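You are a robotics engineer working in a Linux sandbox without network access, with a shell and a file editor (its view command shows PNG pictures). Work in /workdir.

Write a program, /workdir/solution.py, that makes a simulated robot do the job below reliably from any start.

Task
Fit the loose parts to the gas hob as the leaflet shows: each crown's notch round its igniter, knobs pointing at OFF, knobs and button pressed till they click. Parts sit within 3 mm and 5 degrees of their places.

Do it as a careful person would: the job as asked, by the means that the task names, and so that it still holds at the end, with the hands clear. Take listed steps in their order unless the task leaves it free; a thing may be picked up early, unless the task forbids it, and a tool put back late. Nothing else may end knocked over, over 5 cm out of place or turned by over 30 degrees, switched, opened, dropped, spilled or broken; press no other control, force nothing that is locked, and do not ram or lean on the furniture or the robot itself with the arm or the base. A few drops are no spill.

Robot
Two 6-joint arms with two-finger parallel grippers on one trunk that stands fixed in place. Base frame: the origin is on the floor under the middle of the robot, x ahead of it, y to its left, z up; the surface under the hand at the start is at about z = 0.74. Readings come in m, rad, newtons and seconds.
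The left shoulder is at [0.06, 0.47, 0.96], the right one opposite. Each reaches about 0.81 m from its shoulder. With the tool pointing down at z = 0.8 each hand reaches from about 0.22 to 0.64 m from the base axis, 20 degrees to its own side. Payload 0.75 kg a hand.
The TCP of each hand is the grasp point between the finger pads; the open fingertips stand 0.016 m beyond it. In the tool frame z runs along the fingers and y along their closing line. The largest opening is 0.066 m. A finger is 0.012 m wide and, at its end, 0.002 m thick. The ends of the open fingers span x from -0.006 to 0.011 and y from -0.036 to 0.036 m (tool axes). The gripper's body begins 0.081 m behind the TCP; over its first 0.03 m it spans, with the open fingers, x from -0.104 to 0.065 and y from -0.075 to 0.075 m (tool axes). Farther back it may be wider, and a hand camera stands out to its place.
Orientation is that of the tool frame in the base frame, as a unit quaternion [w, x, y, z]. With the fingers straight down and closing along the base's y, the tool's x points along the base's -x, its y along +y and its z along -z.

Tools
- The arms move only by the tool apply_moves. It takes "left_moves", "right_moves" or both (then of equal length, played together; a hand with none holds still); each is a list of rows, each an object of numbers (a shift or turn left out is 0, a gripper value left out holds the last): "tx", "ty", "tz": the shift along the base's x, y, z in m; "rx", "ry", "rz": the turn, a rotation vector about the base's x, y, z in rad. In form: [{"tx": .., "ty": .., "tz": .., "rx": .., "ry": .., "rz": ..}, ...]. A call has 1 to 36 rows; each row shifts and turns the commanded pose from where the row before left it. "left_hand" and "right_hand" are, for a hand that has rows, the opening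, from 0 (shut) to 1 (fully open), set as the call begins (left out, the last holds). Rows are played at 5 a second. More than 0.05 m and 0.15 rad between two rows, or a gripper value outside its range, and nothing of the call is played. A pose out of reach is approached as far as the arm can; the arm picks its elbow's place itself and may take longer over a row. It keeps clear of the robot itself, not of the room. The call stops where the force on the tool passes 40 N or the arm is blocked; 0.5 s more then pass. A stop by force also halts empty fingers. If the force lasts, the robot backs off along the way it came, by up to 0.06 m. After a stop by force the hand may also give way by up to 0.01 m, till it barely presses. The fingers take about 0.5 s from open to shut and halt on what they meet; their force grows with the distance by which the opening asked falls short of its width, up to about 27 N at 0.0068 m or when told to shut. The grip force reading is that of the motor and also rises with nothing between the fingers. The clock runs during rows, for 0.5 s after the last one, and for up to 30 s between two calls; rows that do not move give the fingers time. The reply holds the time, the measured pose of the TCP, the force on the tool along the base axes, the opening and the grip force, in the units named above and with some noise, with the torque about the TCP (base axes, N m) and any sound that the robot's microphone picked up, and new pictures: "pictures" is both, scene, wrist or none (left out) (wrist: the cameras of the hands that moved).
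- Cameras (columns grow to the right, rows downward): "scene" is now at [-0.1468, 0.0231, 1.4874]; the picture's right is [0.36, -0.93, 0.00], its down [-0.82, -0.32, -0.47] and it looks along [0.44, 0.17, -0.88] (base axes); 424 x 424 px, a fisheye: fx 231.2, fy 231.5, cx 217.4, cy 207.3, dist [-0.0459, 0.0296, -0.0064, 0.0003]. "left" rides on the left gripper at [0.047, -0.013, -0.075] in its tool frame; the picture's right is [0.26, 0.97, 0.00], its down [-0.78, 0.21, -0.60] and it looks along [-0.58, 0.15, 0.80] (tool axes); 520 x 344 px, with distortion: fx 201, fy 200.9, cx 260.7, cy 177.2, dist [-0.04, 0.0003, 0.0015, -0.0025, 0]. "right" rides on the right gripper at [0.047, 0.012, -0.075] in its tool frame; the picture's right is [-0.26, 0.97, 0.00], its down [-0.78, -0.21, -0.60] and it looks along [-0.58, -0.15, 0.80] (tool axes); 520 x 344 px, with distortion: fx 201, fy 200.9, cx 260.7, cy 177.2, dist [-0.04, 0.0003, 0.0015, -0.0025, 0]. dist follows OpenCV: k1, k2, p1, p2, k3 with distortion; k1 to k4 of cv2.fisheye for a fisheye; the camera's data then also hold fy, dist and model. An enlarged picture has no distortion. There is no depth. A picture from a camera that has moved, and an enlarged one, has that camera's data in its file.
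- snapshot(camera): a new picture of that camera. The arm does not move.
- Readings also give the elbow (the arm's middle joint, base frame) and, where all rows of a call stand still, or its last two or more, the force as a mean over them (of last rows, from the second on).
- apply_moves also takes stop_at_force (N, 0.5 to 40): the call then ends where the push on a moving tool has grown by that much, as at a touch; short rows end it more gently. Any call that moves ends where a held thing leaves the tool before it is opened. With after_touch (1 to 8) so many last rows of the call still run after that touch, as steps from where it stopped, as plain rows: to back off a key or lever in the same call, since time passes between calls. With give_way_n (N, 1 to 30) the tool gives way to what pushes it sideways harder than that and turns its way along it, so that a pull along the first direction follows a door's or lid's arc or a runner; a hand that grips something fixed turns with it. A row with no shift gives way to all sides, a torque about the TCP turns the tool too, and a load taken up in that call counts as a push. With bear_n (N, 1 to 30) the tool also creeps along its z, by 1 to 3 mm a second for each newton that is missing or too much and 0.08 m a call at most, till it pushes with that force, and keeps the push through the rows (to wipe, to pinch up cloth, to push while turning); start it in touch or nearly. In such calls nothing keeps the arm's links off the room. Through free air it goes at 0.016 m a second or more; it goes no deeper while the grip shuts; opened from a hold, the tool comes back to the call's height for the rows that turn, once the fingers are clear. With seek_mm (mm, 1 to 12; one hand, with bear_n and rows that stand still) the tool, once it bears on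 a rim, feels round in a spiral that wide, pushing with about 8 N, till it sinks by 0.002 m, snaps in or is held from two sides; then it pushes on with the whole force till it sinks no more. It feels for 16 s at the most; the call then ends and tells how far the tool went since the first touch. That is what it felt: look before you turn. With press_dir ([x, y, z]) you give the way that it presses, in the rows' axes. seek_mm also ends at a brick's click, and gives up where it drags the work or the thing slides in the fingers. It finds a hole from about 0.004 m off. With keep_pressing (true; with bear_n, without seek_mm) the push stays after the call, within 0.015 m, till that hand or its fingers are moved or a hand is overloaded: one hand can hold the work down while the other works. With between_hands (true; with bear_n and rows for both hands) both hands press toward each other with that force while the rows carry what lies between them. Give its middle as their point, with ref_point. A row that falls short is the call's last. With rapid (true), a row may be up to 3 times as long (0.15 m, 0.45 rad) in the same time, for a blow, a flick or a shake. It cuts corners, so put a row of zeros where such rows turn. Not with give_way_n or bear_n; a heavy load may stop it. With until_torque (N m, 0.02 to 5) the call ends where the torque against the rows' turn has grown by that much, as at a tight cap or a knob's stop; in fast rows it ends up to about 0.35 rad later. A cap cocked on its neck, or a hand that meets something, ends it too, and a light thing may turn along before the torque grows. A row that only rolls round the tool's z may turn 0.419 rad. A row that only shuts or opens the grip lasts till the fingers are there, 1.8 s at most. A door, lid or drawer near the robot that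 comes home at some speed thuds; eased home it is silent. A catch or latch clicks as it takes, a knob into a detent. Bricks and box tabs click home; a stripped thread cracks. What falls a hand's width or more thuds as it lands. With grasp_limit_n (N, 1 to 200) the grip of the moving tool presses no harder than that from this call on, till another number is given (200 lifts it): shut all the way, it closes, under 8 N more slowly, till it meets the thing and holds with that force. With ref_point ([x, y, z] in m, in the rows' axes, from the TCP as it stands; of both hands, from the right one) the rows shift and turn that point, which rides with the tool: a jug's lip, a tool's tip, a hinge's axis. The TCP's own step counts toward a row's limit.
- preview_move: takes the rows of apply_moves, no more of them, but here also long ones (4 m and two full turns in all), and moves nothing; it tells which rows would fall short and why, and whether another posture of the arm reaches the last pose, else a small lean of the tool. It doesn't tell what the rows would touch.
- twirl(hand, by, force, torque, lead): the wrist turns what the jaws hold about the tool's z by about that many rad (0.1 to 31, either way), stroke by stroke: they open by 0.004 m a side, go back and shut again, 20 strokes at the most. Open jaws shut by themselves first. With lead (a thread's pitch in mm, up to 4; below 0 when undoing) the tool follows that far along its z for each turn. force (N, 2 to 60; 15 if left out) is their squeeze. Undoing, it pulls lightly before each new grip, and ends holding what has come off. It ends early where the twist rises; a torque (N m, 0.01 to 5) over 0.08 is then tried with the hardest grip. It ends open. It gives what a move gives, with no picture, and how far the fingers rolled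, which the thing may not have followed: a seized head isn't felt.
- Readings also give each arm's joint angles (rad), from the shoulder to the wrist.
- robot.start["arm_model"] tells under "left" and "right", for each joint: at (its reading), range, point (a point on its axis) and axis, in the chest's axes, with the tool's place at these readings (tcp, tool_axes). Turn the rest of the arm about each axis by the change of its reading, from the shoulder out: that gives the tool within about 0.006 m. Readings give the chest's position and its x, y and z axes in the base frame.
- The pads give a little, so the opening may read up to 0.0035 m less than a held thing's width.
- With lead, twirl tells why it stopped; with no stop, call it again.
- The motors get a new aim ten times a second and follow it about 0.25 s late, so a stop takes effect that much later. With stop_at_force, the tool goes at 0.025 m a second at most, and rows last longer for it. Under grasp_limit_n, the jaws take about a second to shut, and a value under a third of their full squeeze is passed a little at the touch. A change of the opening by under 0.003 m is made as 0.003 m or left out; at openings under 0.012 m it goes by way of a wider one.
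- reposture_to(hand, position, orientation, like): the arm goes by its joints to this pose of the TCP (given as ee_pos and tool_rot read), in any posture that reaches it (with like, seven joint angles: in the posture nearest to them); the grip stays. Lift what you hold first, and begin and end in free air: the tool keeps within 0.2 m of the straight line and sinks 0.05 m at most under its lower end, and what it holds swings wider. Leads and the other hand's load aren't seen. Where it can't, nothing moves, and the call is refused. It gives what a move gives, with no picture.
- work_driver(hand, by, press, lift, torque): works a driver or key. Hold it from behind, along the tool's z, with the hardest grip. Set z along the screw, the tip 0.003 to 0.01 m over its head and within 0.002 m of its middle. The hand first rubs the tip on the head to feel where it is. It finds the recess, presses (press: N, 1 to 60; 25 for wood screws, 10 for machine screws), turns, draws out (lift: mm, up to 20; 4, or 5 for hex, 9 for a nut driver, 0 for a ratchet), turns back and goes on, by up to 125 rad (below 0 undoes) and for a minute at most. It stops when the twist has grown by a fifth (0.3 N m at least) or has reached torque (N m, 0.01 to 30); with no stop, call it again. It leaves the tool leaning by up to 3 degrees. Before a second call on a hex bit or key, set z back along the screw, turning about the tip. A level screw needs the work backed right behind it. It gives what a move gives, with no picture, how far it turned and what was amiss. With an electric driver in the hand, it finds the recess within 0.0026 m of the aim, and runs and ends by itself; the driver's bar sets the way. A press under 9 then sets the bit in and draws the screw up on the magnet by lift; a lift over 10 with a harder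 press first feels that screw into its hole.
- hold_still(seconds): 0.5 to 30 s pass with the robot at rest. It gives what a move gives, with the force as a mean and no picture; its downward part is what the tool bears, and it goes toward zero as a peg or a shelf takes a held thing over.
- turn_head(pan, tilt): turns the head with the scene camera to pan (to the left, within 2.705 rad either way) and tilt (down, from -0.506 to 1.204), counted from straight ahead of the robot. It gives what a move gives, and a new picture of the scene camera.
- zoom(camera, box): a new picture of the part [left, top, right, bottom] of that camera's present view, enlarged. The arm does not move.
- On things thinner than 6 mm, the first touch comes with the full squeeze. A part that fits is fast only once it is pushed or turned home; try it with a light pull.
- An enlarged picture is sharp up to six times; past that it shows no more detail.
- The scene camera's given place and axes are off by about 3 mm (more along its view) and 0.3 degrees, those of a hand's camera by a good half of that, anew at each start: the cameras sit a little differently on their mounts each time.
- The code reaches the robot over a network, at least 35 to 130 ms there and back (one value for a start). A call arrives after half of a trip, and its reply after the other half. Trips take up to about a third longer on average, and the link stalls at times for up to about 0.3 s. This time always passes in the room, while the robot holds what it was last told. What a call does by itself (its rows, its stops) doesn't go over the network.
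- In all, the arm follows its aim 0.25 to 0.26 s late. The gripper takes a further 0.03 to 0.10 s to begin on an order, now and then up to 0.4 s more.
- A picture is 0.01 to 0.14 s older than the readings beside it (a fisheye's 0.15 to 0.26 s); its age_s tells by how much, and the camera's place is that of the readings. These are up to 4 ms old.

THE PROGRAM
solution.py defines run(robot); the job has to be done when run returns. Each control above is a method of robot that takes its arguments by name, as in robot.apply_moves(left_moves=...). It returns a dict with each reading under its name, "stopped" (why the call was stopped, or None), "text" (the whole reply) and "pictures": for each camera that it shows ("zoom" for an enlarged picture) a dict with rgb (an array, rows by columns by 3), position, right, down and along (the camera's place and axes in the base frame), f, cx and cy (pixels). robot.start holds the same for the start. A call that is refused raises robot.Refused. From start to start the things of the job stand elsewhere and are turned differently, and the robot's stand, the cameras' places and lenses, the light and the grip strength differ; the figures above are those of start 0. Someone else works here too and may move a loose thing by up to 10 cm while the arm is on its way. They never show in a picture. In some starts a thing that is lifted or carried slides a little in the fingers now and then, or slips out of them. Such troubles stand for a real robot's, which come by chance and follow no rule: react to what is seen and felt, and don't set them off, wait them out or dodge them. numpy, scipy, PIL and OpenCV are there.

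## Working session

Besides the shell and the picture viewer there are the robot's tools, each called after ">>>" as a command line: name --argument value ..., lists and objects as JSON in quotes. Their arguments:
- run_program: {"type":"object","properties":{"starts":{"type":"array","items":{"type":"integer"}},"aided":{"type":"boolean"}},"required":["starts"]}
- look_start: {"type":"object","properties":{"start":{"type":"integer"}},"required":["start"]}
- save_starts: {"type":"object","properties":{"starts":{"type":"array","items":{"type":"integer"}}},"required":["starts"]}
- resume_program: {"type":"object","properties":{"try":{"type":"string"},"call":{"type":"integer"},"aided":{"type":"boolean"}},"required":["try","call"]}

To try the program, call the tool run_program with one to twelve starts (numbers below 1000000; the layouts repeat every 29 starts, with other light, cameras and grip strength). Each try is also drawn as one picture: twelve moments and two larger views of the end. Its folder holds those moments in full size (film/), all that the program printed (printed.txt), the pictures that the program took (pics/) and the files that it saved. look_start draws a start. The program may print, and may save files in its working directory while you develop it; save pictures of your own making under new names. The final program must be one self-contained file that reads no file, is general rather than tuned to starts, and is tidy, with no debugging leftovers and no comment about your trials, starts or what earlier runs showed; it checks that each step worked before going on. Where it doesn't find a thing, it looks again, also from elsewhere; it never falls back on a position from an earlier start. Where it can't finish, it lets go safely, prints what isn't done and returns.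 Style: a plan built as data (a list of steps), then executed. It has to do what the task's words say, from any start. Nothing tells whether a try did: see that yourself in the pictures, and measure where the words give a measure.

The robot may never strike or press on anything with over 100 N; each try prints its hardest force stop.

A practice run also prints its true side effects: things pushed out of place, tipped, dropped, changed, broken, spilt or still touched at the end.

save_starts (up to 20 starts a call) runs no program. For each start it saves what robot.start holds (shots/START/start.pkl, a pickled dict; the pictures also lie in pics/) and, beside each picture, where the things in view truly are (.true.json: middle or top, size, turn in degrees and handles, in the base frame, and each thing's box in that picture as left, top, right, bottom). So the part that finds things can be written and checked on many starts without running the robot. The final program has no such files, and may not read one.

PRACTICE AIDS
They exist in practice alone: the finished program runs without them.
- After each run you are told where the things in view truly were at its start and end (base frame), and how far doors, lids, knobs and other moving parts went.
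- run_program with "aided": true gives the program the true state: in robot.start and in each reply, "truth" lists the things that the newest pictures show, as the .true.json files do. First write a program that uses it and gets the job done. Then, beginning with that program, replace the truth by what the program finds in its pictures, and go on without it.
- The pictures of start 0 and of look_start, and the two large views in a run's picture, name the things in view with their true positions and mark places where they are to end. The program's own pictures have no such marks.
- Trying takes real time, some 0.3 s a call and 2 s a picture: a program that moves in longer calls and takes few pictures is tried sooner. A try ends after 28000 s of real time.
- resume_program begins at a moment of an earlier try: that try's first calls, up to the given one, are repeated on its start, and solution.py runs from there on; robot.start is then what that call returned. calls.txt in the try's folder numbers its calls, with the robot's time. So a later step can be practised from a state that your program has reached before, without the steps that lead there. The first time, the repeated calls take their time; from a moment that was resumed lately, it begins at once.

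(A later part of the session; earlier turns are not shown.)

```bash
cd /workdir; mkdir -p tools view; cat > tools/lay.py <<'E'
import json,pickle,numpy as np,cv2
ims=[]
for s in range(29):
    d=pickle.load(open(f'shots/{s}/start.pkl','rb'))
    T={}
    for c in ['scene','left','right']:
        for t in json.load(open(f'shots/{s}/pics/000_{c}.true.json'))['things']:
            T[(t['name'],tuple(t['centre']))]=t
    print('start',s,d['left_ee_pos'],d['right_ee_pos'],d['head pan, tilt'])
    for k in sorted(T):
        t=T[k]; print('   ',t['name'],t['centre'],t['size'],t['yaw'])
    ims.append(d['pictures']['scene']['rgb'][:,:,::-1])
ims.append(ims[0]*0)
for j in range(3):
    g=np.vstack([np.hstack(ims[j*10+i*5:j*10+i*5+5]) for i in range(2)])
    cv2.imwrite(f'view/scenes{j}.png',g)
E
python3 tools/lay.py
```

```text
start 0 [0.2704, 0.1024, 1.0781] [0.313, -0.1634, 1.057] [0.367, 1.079]
    gas hob [0.44, 0.3, 0.773] [0.48, 0.37, 0.067] -90.0
    hob knob [0.274, -0.134, 0.752] [0.036, 0.036, 0.024] -26.0
    hob knob [0.331, -0.204, 0.752] [0.036, 0.036, 0.024] 177.0
    hob knob [0.524, -0.334, 0.752] [0.036, 0.036, 0.024] 150.0
    medium burner cap [0.379, -0.324, 0.746] [0.062, 0.062, 0.012] -61.0
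    medium burner cap [0.594, -0.14, 0.746] [0.062, 0.062, 0.012] -74.0
    medium burner crown [0.296, -0.009, 0.751] [0.073, 0.073, 0.023] -101.0
    medium burner crown [0.565, -0.045, 0.751] [0.073, 0.073, 0.023] -83.0
    pan support [0.342, 0.635, 0.763] [0.143, 0.143, 0.046] -93.0
    pan support [0.456, 0.842, 0.763] [0.143, 0.143, 0.046] 156.0
    pan support [0.513, 0.645, 0.763] [0.143, 0.143, 0.046] -98.0
    small burner cap [0.358, -0.126, 0.746] [0.048, 0.048, 0.012] -170.0
    small burner crown [0.455, -0.009, 0.751] [0.059, 0.059, 0.023] -142.0
    spark button cap [0.475, -0.154, 0.748] [0.018, 0.018, 0.016] 39.0
start 1 [0.3445, 0.0717, 0.9666] [0.4125, -0.283, 1.0394] [-0.098, 0.674]
    gas hob [0.44, 0.25, 0.773] [0.48, 0.37, 0.067] -90.0
    hob knob [0.293, -0.192, 0.752] [0.036, 0.036, 0.024] -31.0
    hob knob [0.404, -0.175, 0.752] [0.036, 0.036, 0.024] 64.0
    hob knob [0.485, -0.17, 0.752] [0.036, 0.036, 0.024] 91.0
    medium burner cap [0.446, -0.358, 0.746] [0.062, 0.062, 0.012] -8.0
    medium burner cap [0.57, -0.255, 0.746] [0.062, 0.062, 0.012] -98.0
    medium burner crown [0.303, -0.095, 0.751] [0.073, 0.073, 0.023] -159.0
    medium burner crown [0.521, -0.085, 0.751] [0.073, 0.073, 0.023] -103.0
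    pan support [0.33, 0.611, 0.763] [0.143, 0.143, 0.046] -71.0
    pan support [0.423, 0.816, 0.763] [0.143, 0.143, 0.046] 93.0
    pan support [0.603, 0.611, 0.763] [0.143, 0.143, 0.046] -128.0
    small burner cap [0.661, -0.302, 0.746] [0.048, 0.048, 0.012] 70.0
    small burner crown [0.41, -0.093, 0.751] [0.059, 0.059, 0.023] -89.0
    spark button cap [0.363, -0.227, 0.748] [0.018, 0.018, 0.016] 14.0
start 2 [0.3183, 0.1534, 1.0379] [0.3339, -0.1141, 1.0303] [0.103, 0.637]
    gas hob [0.44, 0.4, 0.773] [0.48, 0.37, 0.067] -90.0
    hob knob [0.278, -0.118, 0.752] [0.036, 0.036, 0.024] 172.0
    hob knob [0.386, -0.071, 0.752] [0.036, 0.036, 0.024] -7.0
    hob knob [0.423, -0.231, 0.752] [0.036, 0.036, 0.024] -169.0
    medium burner cap [0.541, -0.077, 0.746] [0.062, 0.062, 0.012] -131.0
    medium burner cap [0.682, -0.108, 0.746] [0.062, 0.062, 0.012] -143.0
    medium burner crown [0.31, 0.054, 0.751] [0.073, 0.073, 0.023] -150.0
    medium burner crown [0.517, 0.073, 0.751] [0.073, 0.073, 0.023] 71.0
    pan support [0.345, 0.773, 0.763] [0.143, 0.143, 0.046] -96.0
    pan support [0.423, 0.948, 0.763] [0.143, 0.143, 0.046] 179.0
    pan support [0.582, 0.757, 0.763] [0.143, 0.143, 0.046] -71.0
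    small burner cap [0.422, -0.164, 0.746] [0.048, 0.048, 0.012] 1.0
    small burner crown [0.408, 0.032, 0.751] [0.059, 0.059, 0.023] -92.0
    spark button cap [0.29, -0.211, 0.748] [0.018, 0.018, 0.016] -165.0
start 3 [0.4327, 0.3143, 1.0421] [0.2816, -0.0621, 1.0543] [-0.169, 1.201]
    gas hob [0.44, 0.4, 0.773] [0.48, 0.37, 0.067] -90.0
    gas hob leaflet [0.765, 0.283, 0.873] [0.42, 0.193, 0.265] -89.0
    hob knob [0.296, -0.131, 0.752] [0.036, 0.036, 0.024] 44.0
    hob knob [0.402, -0.131, 0.752] [0.036, 0.036, 0.024] -125.0
    hob knob [0.487, -0.017, 0.752] [0.036, 0.036, 0.024] -145.0
    medium burner cap [0.404, -0.025, 0.746] [0.062, 0.062, 0.012] -2.0
    medium burner cap [0.573, -0.08, 0.746] [0.062, 0.062, 0.012] -176.0
    medium burner crown [0.287, 0.088, 0.751] [0.073, 0.073, 0.023] -146.0
    medium burner crown [0.592, 0.098, 0.751] [0.073, 0.073, 0.023] 164.0
    pan support [0.341, 0.758, 0.763] [0.143, 0.143, 0.046] -91.0
    pan support [0.45, 0.979, 0.763] [0.143, 0.143, 0.046] -172.0
    pan support [0.627, 0.753, 0.763] [0.143, 0.143, 0.046] -113.0
    small burner cap [0.324, -0.022, 0.746] [0.048, 0.048, 0.012] -75.0
    small burner crown [0.489, 0.066, 0.751] [0.059, 0.059, 0.023] -95.0
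    spark button cap [0.52, -0.183, 0.748] [0.018, 0.018, 0.016] 50.0
start 4 [0.2868, 0.0288, 1.0413] [0.432, -0.3483, 1.0153] [0.309, 1.066]
    gas hob [0.49, 0.15, 0.773] [0.48, 0.37, 0.067] -90.0
    hob knob [0.358, -0.327, 0.752] [0.036, 0.036, 0.024] -172.0
    hob knob [0.367, -0.192, 0.752] [0.036, 0.036, 0.024] -126.0
    hob knob [0.468, -0.295, 0.752] [0.036, 0.036, 0.024] -138.0
    medium burner cap [0.559, -0.311, 0.746] [0.062, 0.062, 0.012] -43.0
    medium burner cap [0.701, -0.3, 0.746] [0.062, 0.062, 0.012] -12.0
    medium burner crown [0.456, -0.187, 0.751] [0.073, 0.073, 0.023] -168.0
    medium burner crown [0.697, -0.176, 0.751] [0.073, 0.073, 0.023] 15.0
    pan support [0.387, 0.503, 0.763] [0.143, 0.143, 0.046] -93.0
    pan support [0.57, 0.712, 0.763] [0.143, 0.143, 0.046] -91.0
    pan support [0.608, 0.503, 0.763] [0.143, 0.143, 0.046] -113.0
    small burner cap [0.39, -0.455, 0.746] [0.048, 0.048, 0.012] -4.0
    small burner crown [0.556, -0.161, 0.751] [0.059, 0.059, 0.023] -169.0
    spark button cap [0.632, -0.403, 0.748] [0.018, 0.018, 0.016] -131.0
start 5 [0.413, 0.3039, 1.0596] [0.341, -0.0884, 0.967] [-0.012, 0.572]
    gas hob [0.44, 0.4, 0.773] [0.48, 0.37, 0.067] -90.0
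    hob knob [0.283, -0.131, 0.752] [0.036, 0.036, 0.024] -130.0
    hob knob [0.313, -0.201, 0.752] [0.036, 0.036, 0.024] 104.0
    hob knob [0.444, -0.16, 0.752] [0.036, 0.036, 0.024] -81.0
    medium burner cap [0.419, -0.02, 0.746] [0.062, 0.062, 0.012] -178.0
    medium burner cap [0.569, -0.124, 0.746] [0.062, 0.062, 0.012] 92.0
    medium burner crown [0.312, 0.091, 0.751] [0.073, 0.073, 0.023] 48.0
    medium burner crown [0.592, 0.087, 0.751] [0.073, 0.073, 0.023] -56.0
    pan support [0.348, 0.756, 0.763] [0.143, 0.143, 0.046] -88.0
    pan support [0.421, 1.001, 0.763] [0.143, 0.143, 0.046] 119.0
    pan support [0.542, 0.785, 0.763] [0.143, 0.143, 0.046] -126.0
    small burner cap [0.479, -0.238, 0.746] [0.048, 0.048, 0.012] 145.0
    small burner crown [0.446, 0.065, 0.751] [0.059, 0.059, 0.023] -74.0
    spark button cap [0.313, -0.015, 0.748] [0.018, 0.018, 0.016] 180.0
start 6 [0.3428, 0.2385, 1.0107] [0.3399, -0.0913, 0.9673] [0.66, 1.201]
    gas hob [0.39, 0.4, 0.773] [0.48, 0.37, 0.067] -90.0
    hob knob [0.263, -0.008, 0.752] [0.036, 0.036, 0.024] -90.0
    hob knob [0.409, -0.196, 0.752] [0.036, 0.036, 0.024] 30.0
    hob knob [0.564, 0.016, 0.752] [0.036, 0.036, 0.024] 128.0
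    medium burner cap [0.411, -0.053, 0.746] [0.062, 0.062, 0.012] 10.0
    medium burner cap [0.587, -0.127, 0.746] [0.062, 0.062, 0.012] 65.0
    medium burner crown [0.302, 0.067, 0.751] [0.073, 0.073, 0.023] -2.0
    medium burner crown [0.67, 0.136, 0.751] [0.073, 0.073, 0.023] -46.0
    pan support [0.291, 0.744, 0.763] [0.143, 0.143, 0.046] -94.0
    pan support [0.349, 0.915, 0.763] [0.143, 0.143, 0.046] 174.0
    pan support [0.541, 0.766, 0.763] [0.143, 0.143, 0.046] -97.0
    small burner cap [0.234, -0.099, 0.746] [0.048, 0.048, 0.012] 123.0
    small burner crown [0.435, 0.073, 0.751] [0.059, 0.059, 0.023] -152.0
    spark button cap [0.25, -0.16, 0.748] [0.018, 0.018, 0.016] 23.0
start 7 [0.3488, 0.0516, 1.0274] [0.3692, -0.2674, 1.0751] [0.262, 0.906]
    gas hob [0.49, 0.25, 0.773] [0.48, 0.37, 0.067] -90.0
    hob knob [0.389, -0.18, 0.752] [0.036, 0.036, 0.024] 157.0
    hob knob [0.394, -0.383, 0.752] [0.036, 0.036, 0.024] 36.0
    hob knob [0.415, -0.255, 0.752] [0.036, 0.036, 0.024] -120.0
    medium burner cap [0.336, -0.265, 0.746] [0.062, 0.062, 0.012] 77.0
    medium burner cap [0.487, -0.209, 0.746] [0.062, 0.062, 0.012] 95.0
    medium burner crown [0.324, -0.083, 0.751] [0.073, 0.073, 0.023] 105.0
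    medium burner crown [0.612, -0.088, 0.751] [0.073, 0.073, 0.023] 161.0
    pan support [0.386, 0.594, 0.763] [0.143, 0.143, 0.046] -92.0
    pan support [0.428, 0.803, 0.763] [0.143, 0.143, 0.046] -8.0
    small burner cap [0.542, -0.343, 0.746] [0.048, 0.048, 0.012] -10.0
    small burner crown [0.447, -0.061, 0.751] [0.059, 0.059, 0.023] -87.0
    spark button cap [0.593, -0.285, 0.748] [0.018, 0.018, 0.016] -87.0
start 8 [0.2674, 0.1099, 1.0767] [0.3597, -0.2119, 1.0045] [-0.003, 0.752]
    gas hob [0.49, 0.3, 0.773] [0.48, 0.37, 0.067] -90.0
    hob knob [0.344, -0.195, 0.752] [0.036, 0.036, 0.024] -23.0
    hob knob [0.5, -0.233, 0.752] [0.036, 0.036, 0.024] -139.0
    hob knob [0.633, -0.298, 0.752] [0.036, 0.036, 0.024] -21.0
    medium burner cap [0.482, -0.131, 0.746] [0.062, 0.062, 0.012] 178.0
    medium burner cap [0.617, -0.133, 0.746] [0.062, 0.062, 0.012] 100.0
    medium burner crown [0.361, -0.073, 0.751] [0.073, 0.073, 0.023] 23.0
    medium burner crown [0.577, -0.031, 0.751] [0.073, 0.073, 0.023] -36.0
    pan support [0.369, 0.687, 0.763] [0.143, 0.143, 0.046] 162.0
    pan support [0.541, 0.898, 0.763] [0.143, 0.143, 0.046] -142.0
    pan support [0.604, 0.656, 0.763] [0.143, 0.143, 0.046] -108.0
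    small burner cap [0.347, -0.311, 0.746] [0.048, 0.048, 0.012] -120.0
    small burner crown [0.468, -0.013, 0.751] [0.059, 0.059, 0.023] -50.0
    spark button cap [0.281, -0.139, 0.748] [0.018, 0.018, 0.016] 179.0
start 9 [0.3114, 0.1675, 1.0761] [0.3468, -0.0627, 0.9882] [0.635, 0.841]
    gas hob [0.44, 0.35, 0.773] [0.48, 0.37, 0.067] -90.0
    hob knob [0.267, -0.041, 0.752] [0.036, 0.036, 0.024] -98.0
    hob knob [0.326, -0.045, 0.752] [0.036, 0.036, 0.024] 94.0
    hob knob [0.396, -0.176, 0.752] [0.036, 0.036, 0.024] -111.0
    medium burner cap [0.286, -0.206, 0.746] [0.062, 0.062, 0.012] -32.0
    medium burner cap [0.549, -0.209, 0.746] [0.062, 0.062, 0.012] 112.0
    medium burner crown [0.299, 0.055, 0.751] [0.073, 0.073, 0.023] 178.0
    medium burner crown [0.532, 0.031, 0.751] [0.073, 0.073, 0.023] -5.0
    pan support [0.348, 0.725, 0.763] [0.143, 0.143, 0.046] -88.0
    pan support [0.483, 0.9, 0.763] [0.143, 0.143, 0.046] -88.0
    pan support [0.561, 0.704, 0.763] [0.143, 0.143, 0.046] -84.0
    small burner cap [0.457, -0.066, 0.746] [0.048, 0.048, 0.012] -170.0
    small burner crown [0.43, 0.023, 0.751] [0.059, 0.059, 0.023] -97.0
    spark button cap [0.607, -0.071, 0.748] [0.018, 0.018, 0.016] -56.0
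start 10 [0.3454, 0.07, 0.9668] [0.3335, -0.251, 1.0378] [-0.091, 0.677]
    gas hob [0.44, 0.25, 0.773] [0.48, 0.37, 0.067] -90.0
    hob knob [0.289, -0.178, 0.752] [0.036, 0.036, 0.024] -147.0
    hob knob [0.347, -0.339, 0.752] [0.036, 0.036, 0.024] 102.0
    hob knob [0.423, -0.173, 0.752] [0.036, 0.036, 0.024] 78.0
    medium burner cap [0.466, -0.256, 0.746] [0.062, 0.062, 0.012] -96.0
    medium burner cap [0.67, -0.208, 0.746] [0.062, 0.062, 0.012] -118.0
    medium burner crown [0.301, -0.087, 0.751] [0.073, 0.073, 0.023] -86.0
    medium burner crown [0.556, -0.071, 0.751] [0.073, 0.073, 0.023] -65.0
    pan support [0.34, 0.617, 0.763] [0.143, 0.143, 0.046] -107.0
    pan support [0.51, 0.814, 0.763] [0.143, 0.143, 0.046] 1.0
    pan support [0.686, 0.585, 0.763] [0.143, 0.143, 0.046] -83.0
    small burner cap [0.652, -0.35, 0.746] [0.048, 0.048, 0.012] -69.0
    small burner crown [0.45, -0.082, 0.751] [0.059, 0.059, 0.023] -167.0
    spark button cap [0.24, -0.268, 0.748] [0.018, 0.018, 0.016] -10.0
start 11 [0.4109, 0.235, 1.0107] [0.3449, -0.0717, 1.0038] [0.274, 0.648]
    gas hob [0.44, 0.4, 0.773] [0.48, 0.37, 0.067] -90.0
    gas hob leaflet [0.771, 0.429, 0.873] [0.42, 0.193, 0.265] -89.0
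    hob knob [0.28, -0.059, 0.752] [0.036, 0.036, 0.024] -123.0
    hob knob [0.285, -0.182, 0.752] [0.036, 0.036, 0.024] 105.0
    hob knob [0.566, -0.204, 0.752] [0.036, 0.036, 0.024] 124.0
    medium burner cap [0.386, -0.2, 0.746] [0.062, 0.062, 0.012] -30.0
    medium burner cap [0.572, -0.092, 0.746] [0.062, 0.062, 0.012] 145.0
    medium burner crown [0.309, 0.034, 0.751] [0.073, 0.073, 0.023] -149.0
    medium burner crown [0.616, 0.102, 0.751] [0.073, 0.073, 0.023] 174.0
    pan support [0.362, 0.788, 0.763] [0.143, 0.143, 0.046] -110.0
    pan support [0.379, 1.002, 0.763] [0.143, 0.143, 0.046] 175.0
    pan support [0.684, 0.854, 0.763] [0.143, 0.143, 0.046] -159.0
    small burner cap [0.469, -0.066, 0.746] [0.048, 0.048, 0.012] -129.0
    small burner crown [0.423, 0.025, 0.751] [0.059, 0.059, 0.023] -121.0
start 12 [0.362, 0.2081, 1.037] [0.3379, -0.0991, 1.0212] [0.075, 0.955]
    gas hob [0.44, 0.4, 0.773] [0.48, 0.37, 0.067] -90.0
    hob knob [0.32, -0.143, 0.752] [0.036, 0.036, 0.024] -12.0
    hob knob [0.379, -0.068, 0.752] [0.036, 0.036, 0.024] -8.0
    hob knob [0.483, -0.06, 0.752] [0.036, 0.036, 0.024] 74.0
    medium burner cap [0.517, -0.207, 0.746] [0.062, 0.062, 0.012] -65.0
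    medium burner cap [0.566, -0.035, 0.746] [0.062, 0.062, 0.012] 135.0
    medium burner crown [0.29, 0.062, 0.751] [0.073, 0.073, 0.023] -170.0
    medium burner crown [0.593, 0.088, 0.751] [0.073, 0.073, 0.023] 134.0
    pan support [0.322, 0.787, 0.763] [0.143, 0.143, 0.046] -79.0
    pan support [0.489, 0.985, 0.763] [0.143, 0.143, 0.046] 154.0
    pan support [0.545, 0.788, 0.763] [0.143, 0.143, 0.046] -78.0
    small burner cap [0.286, -0.034, 0.746] [0.048, 0.048, 0.012] -107.0
    small burner crown [0.426, 0.036, 0.751] [0.059, 0.059, 0.023] 137.0
    spark button cap [0.39, -0.14, 0.748] [0.018, 0.018, 0.016] -60.0
start 13 [0.3245, 0.1397, 1.0267] [0.3165, -0.1572, 1.0819] [0.112, 0.77]
    gas hob [0.49, 0.3, 0.773] [0.48, 0.37, 0.067] -90.0
    hob knob [0.308, -0.205, 0.752] [0.036, 0.036, 0.024] -171.0
    hob knob [0.427, -0.207, 0.752] [0.036, 0.036, 0.024] 39.0
    hob knob [0.511, -0.176, 0.752] [0.036, 0.036, 0.024] -145.0
    medium burner cap [0.447, -0.315, 0.746] [0.062, 0.062, 0.012] -58.0
    medium burner cap [0.684, -0.155, 0.746] [0.062, 0.062, 0.012] -39.0
    medium burner crown [0.35, -0.017, 0.751] [0.073, 0.073, 0.023] -134.0
    medium burner crown [0.563, -0.024, 0.751] [0.073, 0.073, 0.023] 177.0
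    pan support [0.38, 0.657, 0.763] [0.143, 0.143, 0.046] -84.0
    pan support [0.44, 0.853, 0.763] [0.143, 0.143, 0.046] -137.0
    pan support [0.57, 0.643, 0.763] [0.143, 0.143, 0.046] -78.0
    small burner cap [0.359, -0.128, 0.746] [0.048, 0.048, 0.012] -14.0
    small burner crown [0.468, -0.007, 0.751] [0.059, 0.059, 0.023] -103.0
    spark button cap [0.481, -0.117, 0.748] [0.018, 0.018, 0.016] -44.0
start 14 [0.2768, 0.0829, 1.0495] [0.3031, -0.1818, 1.0844] [0.168, 1.201]
    gas hob [0.44, 0.3, 0.773] [0.48, 0.37, 0.067] -90.0
    hob knob [0.288, -0.137, 0.752] [0.036, 0.036, 0.024] 11.0
    hob knob [0.416, -0.227, 0.752] [0.036, 0.036, 0.024] -64.0
    hob knob [0.434, -0.325, 0.752] [0.036, 0.036, 0.024] 107.0
    medium burner cap [0.385, -0.114, 0.746] [0.062, 0.062, 0.012] -87.0
    medium burner cap [0.689, -0.219, 0.746] [0.062, 0.062, 0.012] -20.0
    medium burner crown [0.288, -0.02, 0.751] [0.073, 0.073, 0.023] -116.0
    medium burner crown [0.586, -0.029, 0.751] [0.073, 0.073, 0.023] -94.0
< truncated 59 characters > 95.0
    pan support [0.555, 0.872, 0.763] [0.143, 0.143, 0.046] -86.0
    pan support [0.583, 0.654, 0.763] [0.143, 0.143, 0.046] 76.0
    small burner cap [0.588, -0.297, 0.746] [0.048, 0.048, 0.012] -174.0
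    small burner crown [0.486, -0.068, 0.751] [0.059, 0.059, 0.023] -60.0
    spark button cap [0.334, -0.285, 0.748] [0.018, 0.018, 0.016] -128.0
start 15 [0.3383, 0.0983, 1.0021] [0.3482, -0.2308, 1.0141] [0.379, 0.949]
    gas hob [0.49, 0.25, 0.773] [0.48, 0.37, 0.067] -90.0
    hob knob [0.322, -0.184, 0.752] [0.036, 0.036, 0.024] -151.0
    hob knob [0.345, -0.262, 0.752] [0.036, 0.036, 0.024] -165.0
    hob knob [0.629, -0.262, 0.752] [0.036, 0.036, 0.024] -108.0
    medium burner cap [0.473, -0.186, 0.746] [0.062, 0.062, 0.012] -91.0
    medium burner cap [0.674, -0.147, 0.746] [0.062, 0.062, 0.012] 180.0
    medium burner crown [0.336, -0.087, 0.751] [0.073, 0.073, 0.023] 65.0
    medium burner crown [0.567, -0.052, 0.751] [0.073, 0.073, 0.023] -105.0
    pan support [0.401, 0.627, 0.763] [0.143, 0.143, 0.046] -90.0
    pan support [0.615, 0.604, 0.763] [0.143, 0.143, 0.046] -84.0
    pan support [0.633, 0.816, 0.763] [0.143, 0.143, 0.046] 4.0
    small burner cap [0.565, -0.161, 0.746] [0.048, 0.048, 0.012] -86.0
    small burner crown [0.448, -0.084, 0.751] [0.059, 0.059, 0.023] -130.0
    spark button cap [0.461, -0.343, 0.748] [0.018, 0.018, 0.016] 8.0
start 16 [0.3935, 0.137, 0.9669] [0.3309, -0.1207, 0.9923] [0.293, 1.201]
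    gas hob [0.44, 0.35, 0.773] [0.48, 0.37, 0.067] -90.0
    gas hob leaflet [0.778, 0.236, 0.873] [0.42, 0.193, 0.265] -92.0
    hob knob [0.281, -0.107, 0.752] [0.036, 0.036, 0.024] -10.0
    hob knob [0.376, -0.162, 0.752] [0.036, 0.036, 0.024] -81.0
    hob knob [0.519, -0.242, 0.752] [0.036, 0.036, 0.024] 178.0
    medium burner cap [0.412, -0.084, 0.746] [0.062, 0.062, 0.012] -100.0
    medium burner cap [0.542, -0.155, 0.746] [0.062, 0.062, 0.012] 172.0
    medium burner crown [0.288, 0.012, 0.751] [0.073, 0.073, 0.023] -177.0
    medium burner crown [0.562, 0.047, 0.751] [0.073, 0.073, 0.023] 17.0
    pan support [0.322, 0.691, 0.763] [0.143, 0.143, 0.046] -84.0
    pan support [0.467, 0.941, 0.763] [0.143, 0.143, 0.046] -80.0
    pan support [0.601, 0.74, 0.763] [0.143, 0.143, 0.046] -161.0
    small burner cap [0.415, 0.022, 0.746] [0.048, 0.048, 0.012] 150.0
    small burner crown [0.507, -0.053, 0.751] [0.059, 0.059, 0.023] 91.0
    spark button cap [0.31, -0.231, 0.748] [0.018, 0.018, 0.016] 157.0
start 17 [0.3144, 0.1616, 1.0677] [0.2773, -0.0777, 1.0621] [0.04, 0.916]
    gas hob [0.39, 0.35, 0.773] [0.48, 0.37, 0.067] -90.0
    hob knob [0.302, -0.219, 0.752] [0.036, 0.036, 0.024] -87.0
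    hob knob [0.315, -0.137, 0.752] [0.036, 0.036, 0.024] -155.0
    hob knob [0.391, -0.086, 0.752] [0.036, 0.036, 0.024] -8.0
    medium burner cap [0.535, -0.212, 0.746] [0.062, 0.062, 0.012] 51.0
    medium burner cap [0.558, -0.088, 0.746] [0.062, 0.062, 0.012] 120.0
    medium burner crown [0.345, 0.0, 0.751] [0.073, 0.073, 0.023] -103.0
    medium burner crown [0.57, 0.029, 0.751] [0.073, 0.073, 0.023] 36.0
    pan support [0.28, 0.705, 0.763] [0.143, 0.143, 0.046] -80.0
    pan support [0.452, 0.908, 0.763] [0.143, 0.143, 0.046] 138.0
    pan support [0.525, 0.714, 0.763] [0.143, 0.143, 0.046] -92.0
    small burner cap [0.34, -0.288, 0.746] [0.048, 0.048, 0.012] 59.0
    small burner crown [0.439, 0.015, 0.751] [0.059, 0.059, 0.023] -177.0
    spark button cap [0.237, -0.029, 0.748] [0.018, 0.018, 0.016] 109.0
start 18 [0.3663, 0.2561, 1.0765] [0.2764, -0.0832, 1.0828] [0.319, 1.079]
    gas hob [0.44, 0.4, 0.773] [0.48, 0.37, 0.067] -90.0
    hob knob [0.301, -0.127, 0.752] [0.036, 0.036, 0.024] -98.0
    hob knob [0.346, -0.194, 0.752] [0.036, 0.036, 0.024] -117.0
    hob knob [0.382, -0.018, 0.752] [0.036, 0.036, 0.024] -12.0
    medium burner cap [0.301, -0.051, 0.746] [0.062, 0.062, 0.012] -108.0
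    medium burner cap [0.509, -0.199, 0.746] [0.062, 0.062, 0.012] 37.0
    medium burner crown [0.3, 0.06, 0.751] [0.073, 0.073, 0.023] 4.0
    medium burner crown [0.628, 0.075, 0.751] [0.073, 0.073, 0.023] 89.0
    pan support [0.308, 0.856, 0.763] [0.143, 0.143, 0.046] 166.0
    pan support [0.511, 0.979, 0.763] [0.143, 0.143, 0.046] 8.0
    pan support [0.572, 0.783, 0.763] [0.143, 0.143, 0.046] 101.0
    small burner cap [0.497, -0.05, 0.746] [0.048, 0.048, 0.012] -39.0
    small burner crown [0.473, 0.065, 0.751] [0.059, 0.059, 0.023] 128.0
    spark button cap [0.624, -0.182, 0.748] [0.018, 0.018, 0.016] -149.0
start 19 [0.3319, 0.1182, 0.9937] [0.3826, -0.1647, 0.9881] [0.332, 1.201]
    gas hob [0.44, 0.3, 0.773] [0.48, 0.37, 0.067] -90.0
    hob knob [0.326, -0.286, 0.752] [0.036, 0.036, 0.024] -73.0
    hob knob [0.379, -0.121, 0.752] [0.036, 0.036, 0.024] -172.0
    hob knob [0.407, -0.215, 0.752] [0.036, 0.036, 0.024] -91.0
    medium burner cap [0.302, -0.206, 0.746] [0.062, 0.062, 0.012] -97.0
    medium burner cap [0.498, -0.142, 0.746] [0.062, 0.062, 0.012] 30.0
    medium burner crown [0.323, -0.022, 0.751] [0.073, 0.073, 0.023] -80.0
    medium burner crown [0.514, -0.036, 0.751] [0.073, 0.073, 0.023] 92.0
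    pan support [0.296, 0.799, 0.763] [0.143, 0.143, 0.046] -70.0
    pan support [0.546, 0.852, 0.763] [0.143, 0.143, 0.046] 3.0
    pan support [0.551, 0.656, 0.763] [0.143, 0.143, 0.046] 145.0
    small burner cap [0.554, -0.306, 0.746] [0.048, 0.048, 0.012] 27.0
    small burner crown [0.43, -0.013, 0.751] [0.059, 0.059, 0.023] -85.0
    spark button cap [0.617, -0.047, 0.748] [0.018, 0.018, 0.016] 118.0
start 20 [0.3361, 0.1084, 1.0275] [0.425, -0.2597, 1.0108] [0.065, 0.913]
    gas hob [0.49, 0.25, 0.773] [0.48, 0.37, 0.067] -90.0
    hob knob [0.305, -0.23, 0.752] [0.036, 0.036, 0.024] 86.0
    hob knob [0.333, -0.165, 0.752] [0.036, 0.036, 0.024] -145.0
    hob knob [0.493, -0.297, 0.752] [0.036, 0.036, 0.024] -31.0
    medium burner cap [0.521, -0.17, 0.746] [0.062, 0.062, 0.012] 57.0
    medium burner cap [0.591, -0.33, 0.746] [0.062, 0.062, 0.012] 171.0
    medium burner crown [0.365, -0.075, 0.751] [0.073, 0.073, 0.023] -153.0
    medium burner crown [0.577, -0.052, 0.751] [0.073, 0.073, 0.023] 159.0
    pan support [0.412, 0.632, 0.763] [0.143, 0.143, 0.046] -83.0
    pan support [0.522, 0.828, 0.763] [0.143, 0.143, 0.046] -27.0
    pan support [0.646, 0.61, 0.763] [0.143, 0.143, 0.046] 72.0
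    small burner cap [0.406, -0.201, 0.746] [0.048, 0.048, 0.012] -14.0
    small burner crown [0.465, -0.04, 0.751] [0.059, 0.059, 0.023] -97.0
    spark button cap [0.662, -0.228, 0.748] [0.018, 0.018, 0.016] 128.0
start 21 [0.3722, 0.1878, 1.0193] [0.2721, -0.0958, 1.0735] [-0.099, 1.061]
    gas hob [0.44, 0.35, 0.773] [0.48, 0.37, 0.067] -90.0
    hob knob [0.278, -0.167, 0.752] [0.036, 0.036, 0.024] -122.0
    hob knob [0.371, -0.276, 0.752] [0.036, 0.036, 0.024] 47.0
    hob knob [0.382, -0.182, 0.752] [0.036, 0.036, 0.024] -173.0
    medium burner cap [0.36, -0.07, 0.746] [0.062, 0.062, 0.012] -93.0
    medium burner cap [0.678, -0.142, 0.746] [0.062, 0.062, 0.012] 154.0
    medium burner crown [0.31, 0.03, 0.751] [0.073, 0.073, 0.023] -140.0
    medium burner crown [0.565, 0.032, 0.751] [0.073, 0.073, 0.023] -97.0
    pan support [0.401, 0.708, 0.763] [0.143, 0.143, 0.046] -95.0
    pan support [0.581, 0.7, 0.763] [0.143, 0.143, 0.046] -84.0
    pan support [0.608, 0.911, 0.763] [0.143, 0.143, 0.046] -40.0
    small burner cap [0.478, -0.107, 0.746] [0.048, 0.048, 0.012] -107.0
    small burner crown [0.47, -0.016, 0.751] [0.059, 0.059, 0.023] -91.0
    spark button cap [0.432, -0.162, 0.748] [0.018, 0.018, 0.016] -6.0
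start 22 [0.3908, 0.1432, 0.9673] [0.3079, -0.1736, 1.0906] [-0.098, 0.855]
    gas hob [0.49, 0.25, 0.773] [0.48, 0.37, 0.067] -90.0
    hob knob [0.371, -0.219, 0.752] [0.036, 0.036, 0.024] 20.0
    hob knob [0.387, -0.35, 0.752] [0.036, 0.036, 0.024] -43.0
    hob knob [0.542, -0.241, 0.752] [0.036, 0.036, 0.024] -8.0
    medium burner cap [0.49, -0.367, 0.746] [0.062, 0.062, 0.012] -99.0
    medium burner cap [0.638, -0.179, 0.746] [0.062, 0.062, 0.012] -18.0
    medium burner crown [0.337, -0.095, 0.751] [0.073, 0.073, 0.023] 124.0
    medium burner crown [0.604, -0.082, 0.751] [0.073, 0.073, 0.023] 178.0
    pan support [0.42, 0.595, 0.763] [0.143, 0.143, 0.046] -73.0
    pan support [0.462, 0.783, 0.763] [0.143, 0.143, 0.046] 176.0
    pan support [0.674, 0.658, 0.763] [0.143, 0.143, 0.046] -112.0
    small burner cap [0.483, -0.136, 0.746] [0.048, 0.048, 0.012] -160.0
    small burner crown [0.471, -0.046, 0.751] [0.059, 0.059, 0.023] -23.0
    spark button cap [0.313, -0.205, 0.748] [0.018, 0.018, 0.016] 105.0
start 23 [0.3463, 0.0652, 0.999] [0.3265, -0.2601, 1.0922] [-0.024, 1.03]
    gas hob [0.44, 0.2, 0.773] [0.48, 0.37, 0.067] -90.0
    hob knob [0.332, -0.268, 0.752] [0.036, 0.036, 0.024] -76.0
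    hob knob [0.403, -0.415, 0.752] [0.036, 0.036, 0.024] -139.0
    hob knob [0.409, -0.147, 0.752] [0.036, 0.036, 0.024] 125.0
    medium burner cap [0.418, -0.222, 0.746] [0.062, 0.062, 0.012] -5.0
    medium burner cap [0.609, -0.412, 0.746] [0.062, 0.062, 0.012] 123.0
    medium burner crown [0.32, -0.163, 0.751] [0.073, 0.073, 0.023] -170.0
    medium burner crown [0.627, -0.145, 0.751] [0.073, 0.073, 0.023] -99.0
    pan support [0.322, 0.571, 0.763] [0.143, 0.143, 0.046] -82.0
    pan support [0.449, 0.779, 0.763] [0.143, 0.143, 0.046] 166.0
    pan support [0.503, 0.599, 0.763] [0.143, 0.143, 0.046] -86.0
    small burner cap [0.443, -0.321, 0.746] [0.048, 0.048, 0.012] 22.0
    small burner crown [0.507, -0.115, 0.751] [0.059, 0.059, 0.023] -50.0
    spark button cap [0.541, -0.29, 0.748] [0.018, 0.018, 0.016] -162.0
start 24 [0.3435, 0.08, 1.016] [0.3609, -0.2088, 0.9972] [-0.159, 1.082]
    gas hob [0.49, 0.25, 0.773] [0.48, 0.37, 0.067] -90.0
    hob knob [0.355, -0.198, 0.752] [0.036, 0.036, 0.024] 96.0
    hob knob [0.378, -0.283, 0.752] [0.036, 0.036, 0.024] 64.0
    hob knob [0.416, -0.218, 0.752] [0.036, 0.036, 0.024] 12.0
    medium burner cap [0.525, -0.199, 0.746] [0.062, 0.062, 0.012] 154.0
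    medium burner cap [0.687, -0.148, 0.746] [0.062, 0.062, 0.012] -123.0
    medium burner crown [0.363, -0.096, 0.751] [0.073, 0.073, 0.023] -84.0
    medium burner crown [0.577, -0.065, 0.751] [0.073, 0.073, 0.023] -80.0
    pan support [0.381, 0.602, 0.763] [0.143, 0.143, 0.046] -88.0
    pan support [0.457, 0.824, 0.763] [0.143, 0.143, 0.046] -71.0
    pan support [0.66, 0.614, 0.763] [0.143, 0.143, 0.046] -91.0
    small burner cap [0.579, -0.322, 0.746] [0.048, 0.048, 0.012] 26.0
    small burner crown [0.454, -0.044, 0.751] [0.059, 0.059, 0.023] -98.0
    spark button cap [0.458, -0.357, 0.748] [0.018, 0.018, 0.016] 59.0
start 25 [0.3702, 0.192, 1.0082] [0.3193, -0.1489, 1.0258] [0.29, 1.201]
    gas hob [0.44, 0.35, 0.773] [0.48, 0.37, 0.067] -90.0
    gas hob leaflet [0.775, 0.274, 0.873] [0.42, 0.193, 0.265] -82.0
    hob knob [0.299, -0.123, 0.752] [0.036, 0.036, 0.024] -136.0
    hob knob [0.307, -0.059, 0.752] [0.036, 0.036, 0.024] 25.0
    hob knob [0.472, -0.201, 0.752] [0.036, 0.036, 0.024] -122.0
    medium burner cap [0.395, -0.08, 0.746] [0.062, 0.062, 0.012] 83.0
    medium burner cap [0.584, -0.144, 0.746] [0.062, 0.062, 0.012] 122.0
    medium burner crown [0.292, 0.039, 0.751] [0.073, 0.073, 0.023] -142.0
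    medium burner crown [0.524, 0.038, 0.751] [0.073, 0.073, 0.023] -172.0
    pan support [0.343, 0.703, 0.763] [0.143, 0.143, 0.046] -99.0
    pan support [0.348, 0.928, 0.763] [0.143, 0.143, 0.046] -4.0
    pan support [0.648, 0.71, 0.763] [0.143, 0.143, 0.046] -173.0
    small burner cap [0.327, -0.254, 0.746] [0.048, 0.048, 0.012] -173.0
    small burner crown [0.399, 0.013, 0.751] [0.059, 0.059, 0.023] -94.0
    spark button cap [0.486, -0.287, 0.748] [0.018, 0.018, 0.016] -149.0
start 26 [0.3382, 0.0996, 1.0259] [0.4314, -0.3002, 1.0457] [0.405, 0.897]
    gas hob [0.44, 0.3, 0.773] [0.48, 0.37, 0.067] -90.0
    hob knob [0.353, -0.121, 0.752] [0.036, 0.036, 0.024] -27.0
    hob knob [0.391, -0.22, 0.752] [0.036, 0.036, 0.024] -109.0
    hob knob [0.474, -0.216, 0.752] [0.036, 0.036, 0.024] 169.0
    medium burner cap [0.485, -0.114, 0.746] [0.062, 0.062, 0.012] -58.0
    medium burner cap [0.625, -0.194, 0.746] [0.062, 0.062, 0.012] 177.0
    medium burner crown [0.308, -0.014, 0.751] [0.073, 0.073, 0.023] -142.0
    medium burner crown [0.63, -0.096, 0.751] [0.073, 0.073, 0.023] -5.0
    pan support [0.328, 0.837, 0.763] [0.143, 0.143, 0.046] 168.0
    pan support [0.337, 0.64, 0.763] [0.143, 0.143, 0.046] -94.0
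    pan support [0.531, 0.709, 0.763] [0.143, 0.143, 0.046] 102.0
    small burner cap [0.513, 0.006, 0.746] [0.048, 0.048, 0.012] 159.0
    small burner crown [0.413, -0.006, 0.751] [0.059, 0.059, 0.023] -74.0
    spark button cap [0.372, -0.269, 0.748] [0.018, 0.018, 0.016] 98.0
start 27 [0.3339, 0.1158, 1.0518] [0.2602, -0.126, 1.0741] [0.016, 0.925]
    gas hob [0.44, 0.3, 0.773] [0.48, 0.37, 0.067] -90.0
    hob knob [0.278, -0.162, 0.752] [0.036, 0.036, 0.024] 50.0
    hob knob [0.307, -0.228, 0.752] [0.036, 0.036, 0.024] -109.0
    hob knob [0.524, -0.267, 0.752] [0.036, 0.036, 0.024] -63.0
    medium burner cap [0.475, -0.139, 0.746] [0.062, 0.062, 0.012] -135.0
    medium burner cap [0.606, -0.241, 0.746] [0.062, 0.062, 0.012] 91.0
    medium burner crown [0.288, -0.005, 0.751] [0.073, 0.073, 0.023] -149.0
    medium burner crown [0.545, -0.005, 0.751] [0.073, 0.073, 0.023] -61.0
    pan support [0.308, 0.674, 0.763] [0.143, 0.143, 0.046] -83.0
    pan support [0.336, 0.869, 0.763] [0.143, 0.143, 0.046] 150.0
    pan support [0.626, 0.655, 0.763] [0.143, 0.143, 0.046] -72.0
    small burner cap [0.363, -0.123, 0.746] [0.048, 0.048, 0.012] -55.0
    small burner crown [0.393, 0.005, 0.751] [0.059, 0.059, 0.023] -66.0
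    spark button cap [0.638, -0.119, 0.748] [0.018, 0.018, 0.016] -40.0
start 28 [0.3288, 0.1284, 1.0523] [0.3713, -0.1895, 0.9962] [0.237, 0.817]
    gas hob [0.44, 0.3, 0.773] [0.48, 0.37, 0.067] -90.0
    hob knob [0.316, -0.25, 0.752] [0.036, 0.036, 0.024] -164.0
    hob knob [0.322, -0.159, 0.752] [0.036, 0.036, 0.024] 100.0
    hob knob [0.433, -0.223, 0.752] [0.036, 0.036, 0.024] -166.0
    medium burner cap [0.429, -0.122, 0.746] [0.062, 0.062, 0.012] -123.0
    medium burner cap [0.536, -0.289, 0.746] [0.062, 0.062, 0.012] 161.0
    medium burner crown [0.281, -0.045, 0.751] [0.073, 0.073, 0.023] -144.0
    medium burner crown [0.569, 0.002, 0.751] [0.073, 0.073, 0.023] -7.0
    pan support [0.316, 0.657, 0.763] [0.143, 0.143, 0.046] 91.0
    pan support [0.601, 0.671, 0.763] [0.143, 0.143, 0.046] -109.0
    pan support [0.63, 0.872, 0.763] [0.143, 0.143, 0.046] 3.0
    small burner cap [0.439, -0.346, 0.746] [0.048, 0.048, 0.012] 17.0
    small burner crown [0.429, -0.013, 0.751] [0.059, 0.059, 0.023] -74.0
    spark button cap [0.687, -0.217, 0.748] [0.018, 0.018, 0.016] 19.0
```

View /workdir/view/scenes0.png

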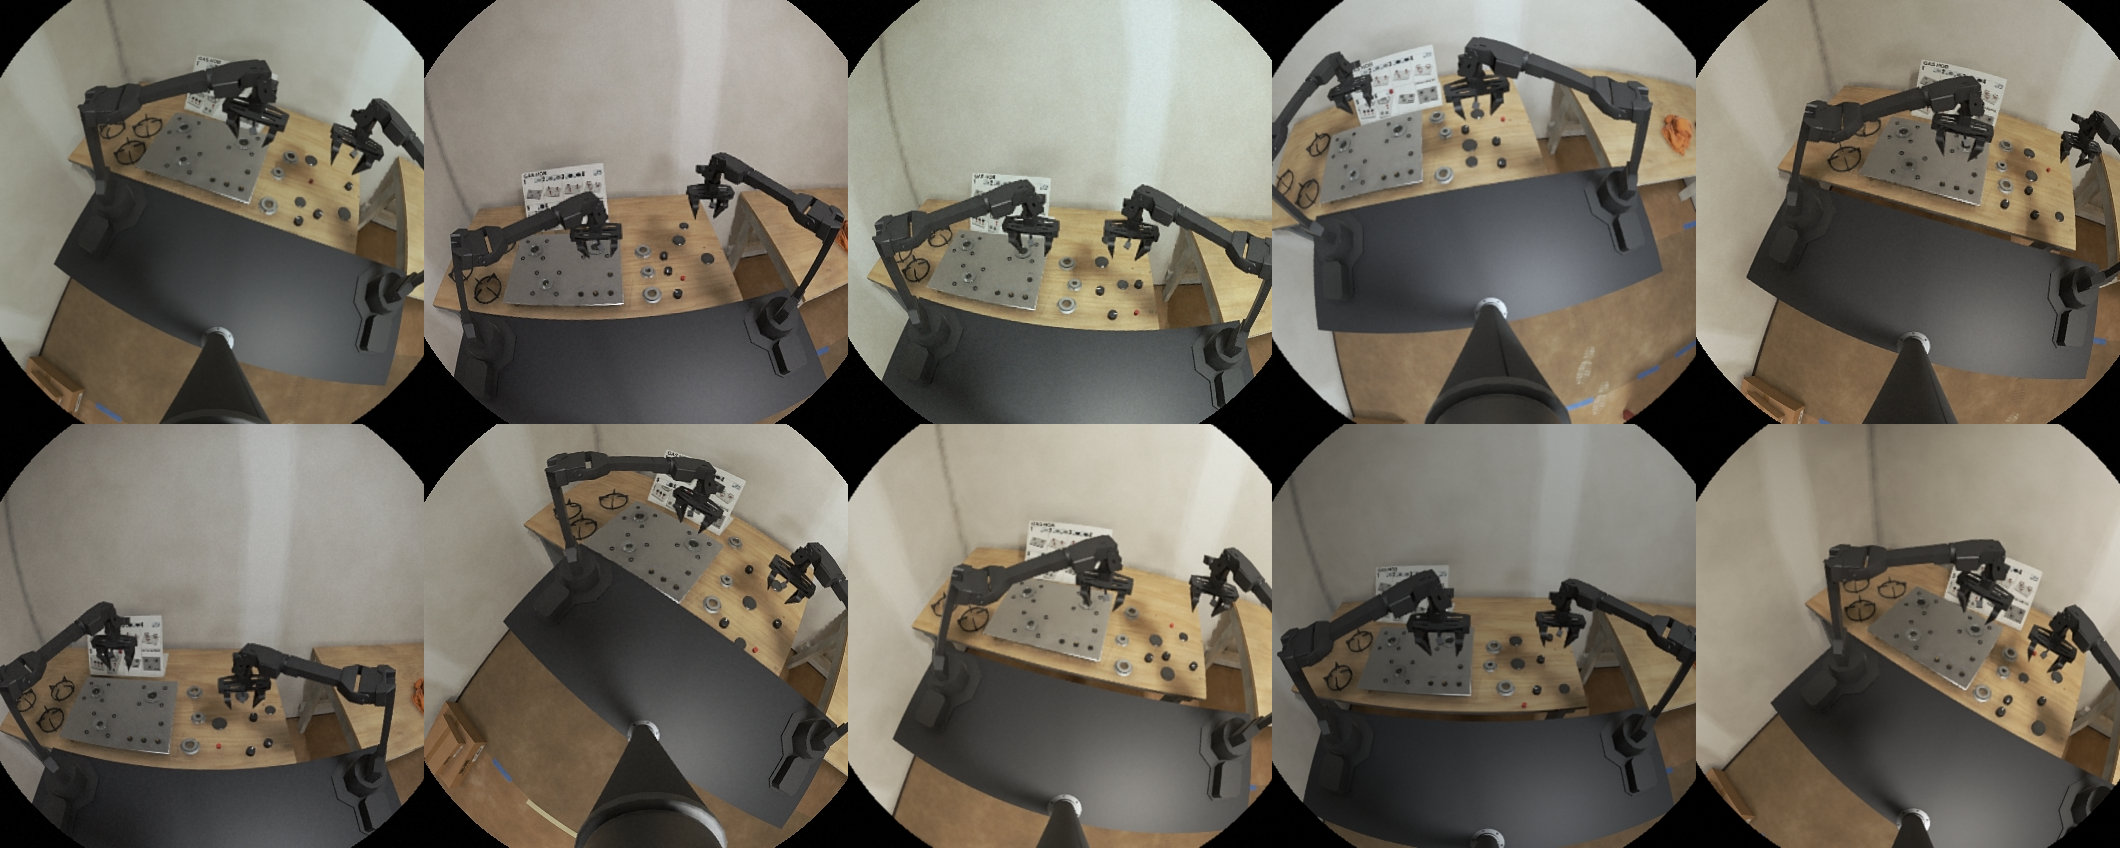

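View /workdir/view/scenes1.png

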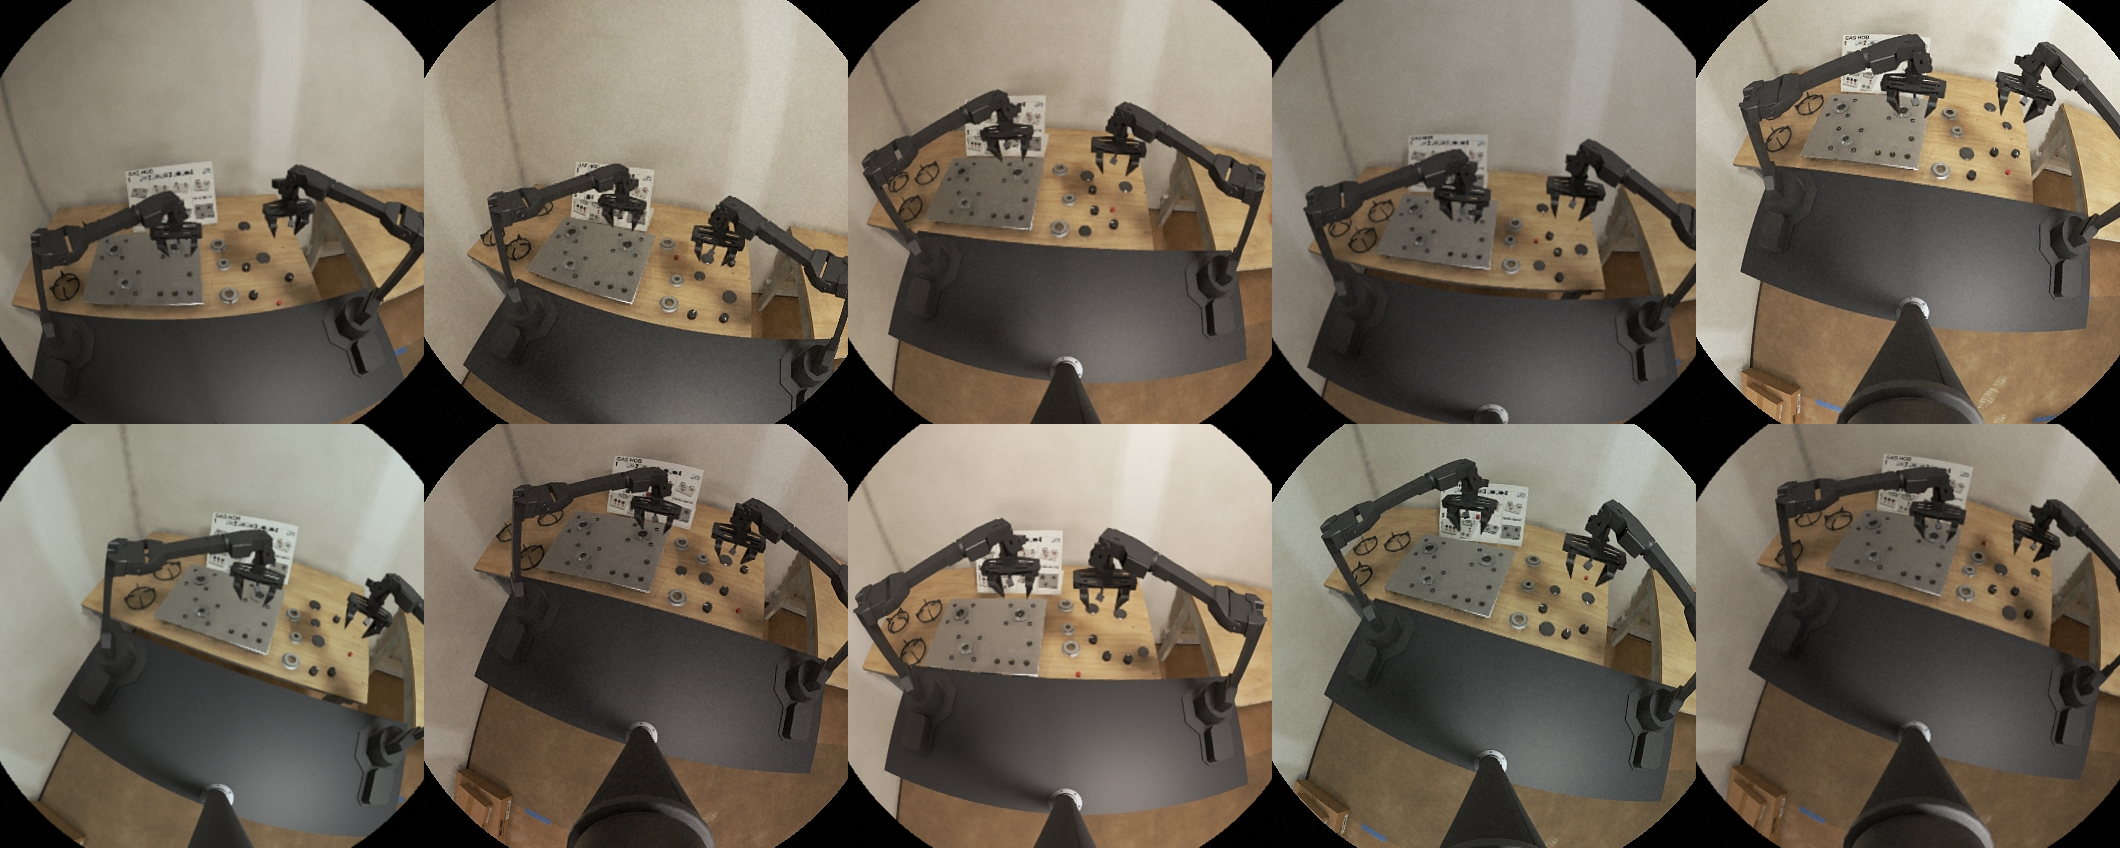

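```bash
cd /workdir; cat > solution.py <<'E'
import numpy as np, cv2, pickle
from scipy.spatial.transform import Rotation as Rot
def save(n,p):
    cv2.imwrite(n+'.png',p['rgb'][:,:,::-1]); pickle.dump(p,open(n+'.pkl','wb'))
def rows(d,r=(0,0,0),n=None):
    d=np.array(d,float); r=np.array(r,float)
    n=n or int(max(1,np.ceil(np.linalg.norm(d)/0.04),np.ceil(np.linalg.norm(r)/0.12)))
    return [dict(zip(['tx','ty','tz','rx','ry','rz'],map(float,np.r_[d,r]/n)))]*n
def proj(p,X):
    X=np.array(X,float)-p['position']; c=np.array([X@p['right'],X@p['down'],X@p['along']])
    r=np.hypot(c[0],c[1]); th=np.arctan2(r,c[2]); k=p['dist']
    td=th*(1+k[0]*th**2+k[1]*th**4+k[2]*th**6+k[3]*th**8)
    return np.array([p['cx']+p['f']*td*c[0]/r,p['cy']+p['fy']*td*c[1]/r])
def run(robot):
    s=robot.start
    print(s.keys()); print(s['truth'])
    r=robot.apply_moves(left_moves=rows(np.array([0.3,0.75,1.05])-s['left_ee_pos'],n=20),right_moves=rows(np.array([0.3,-0.5,1.05])-s['right_ee_pos'],n=20))
    print(r['text'])
    r=robot.turn_head(pan=0.4,tilt=0.75)
    print(r['text'])
    p=r['pictures']['scene']; save('sc',p)
    for t in r['truth']['things'] if isinstance(r['truth'],dict) else r['truth']:
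        print(t)
        if 'leaflet' in t['name'] or t['name']=='gas hob':
            b=t['box']; n=t['name'].replace(' ','_')
            z=robot.zoom(camera='scene',box=b); save('z_'+n,z['pictures']['zoom'])
            print(z['text'], {k:v for k,v in z['pictures']['zoom'].items() if k!='rgb'}, z['pictures']['zoom']['rgb'].shape)
            mx,my=(b[0]+b[2])//2,(b[1]+b[3])//2
            for i,bb in enumerate([[b[0],b[1],mx+4,my+4],[mx-4,b[1],b[2],my+4],[b[0],my-4,mx+4,b[3]],[mx-4,my-4,b[2],b[3]]]):
                z=robot.zoom(camera='scene',box=bb); save('z_%s_%d'%(n,i),z['pictures']['zoom'])
E
```

```text
(no output)
```

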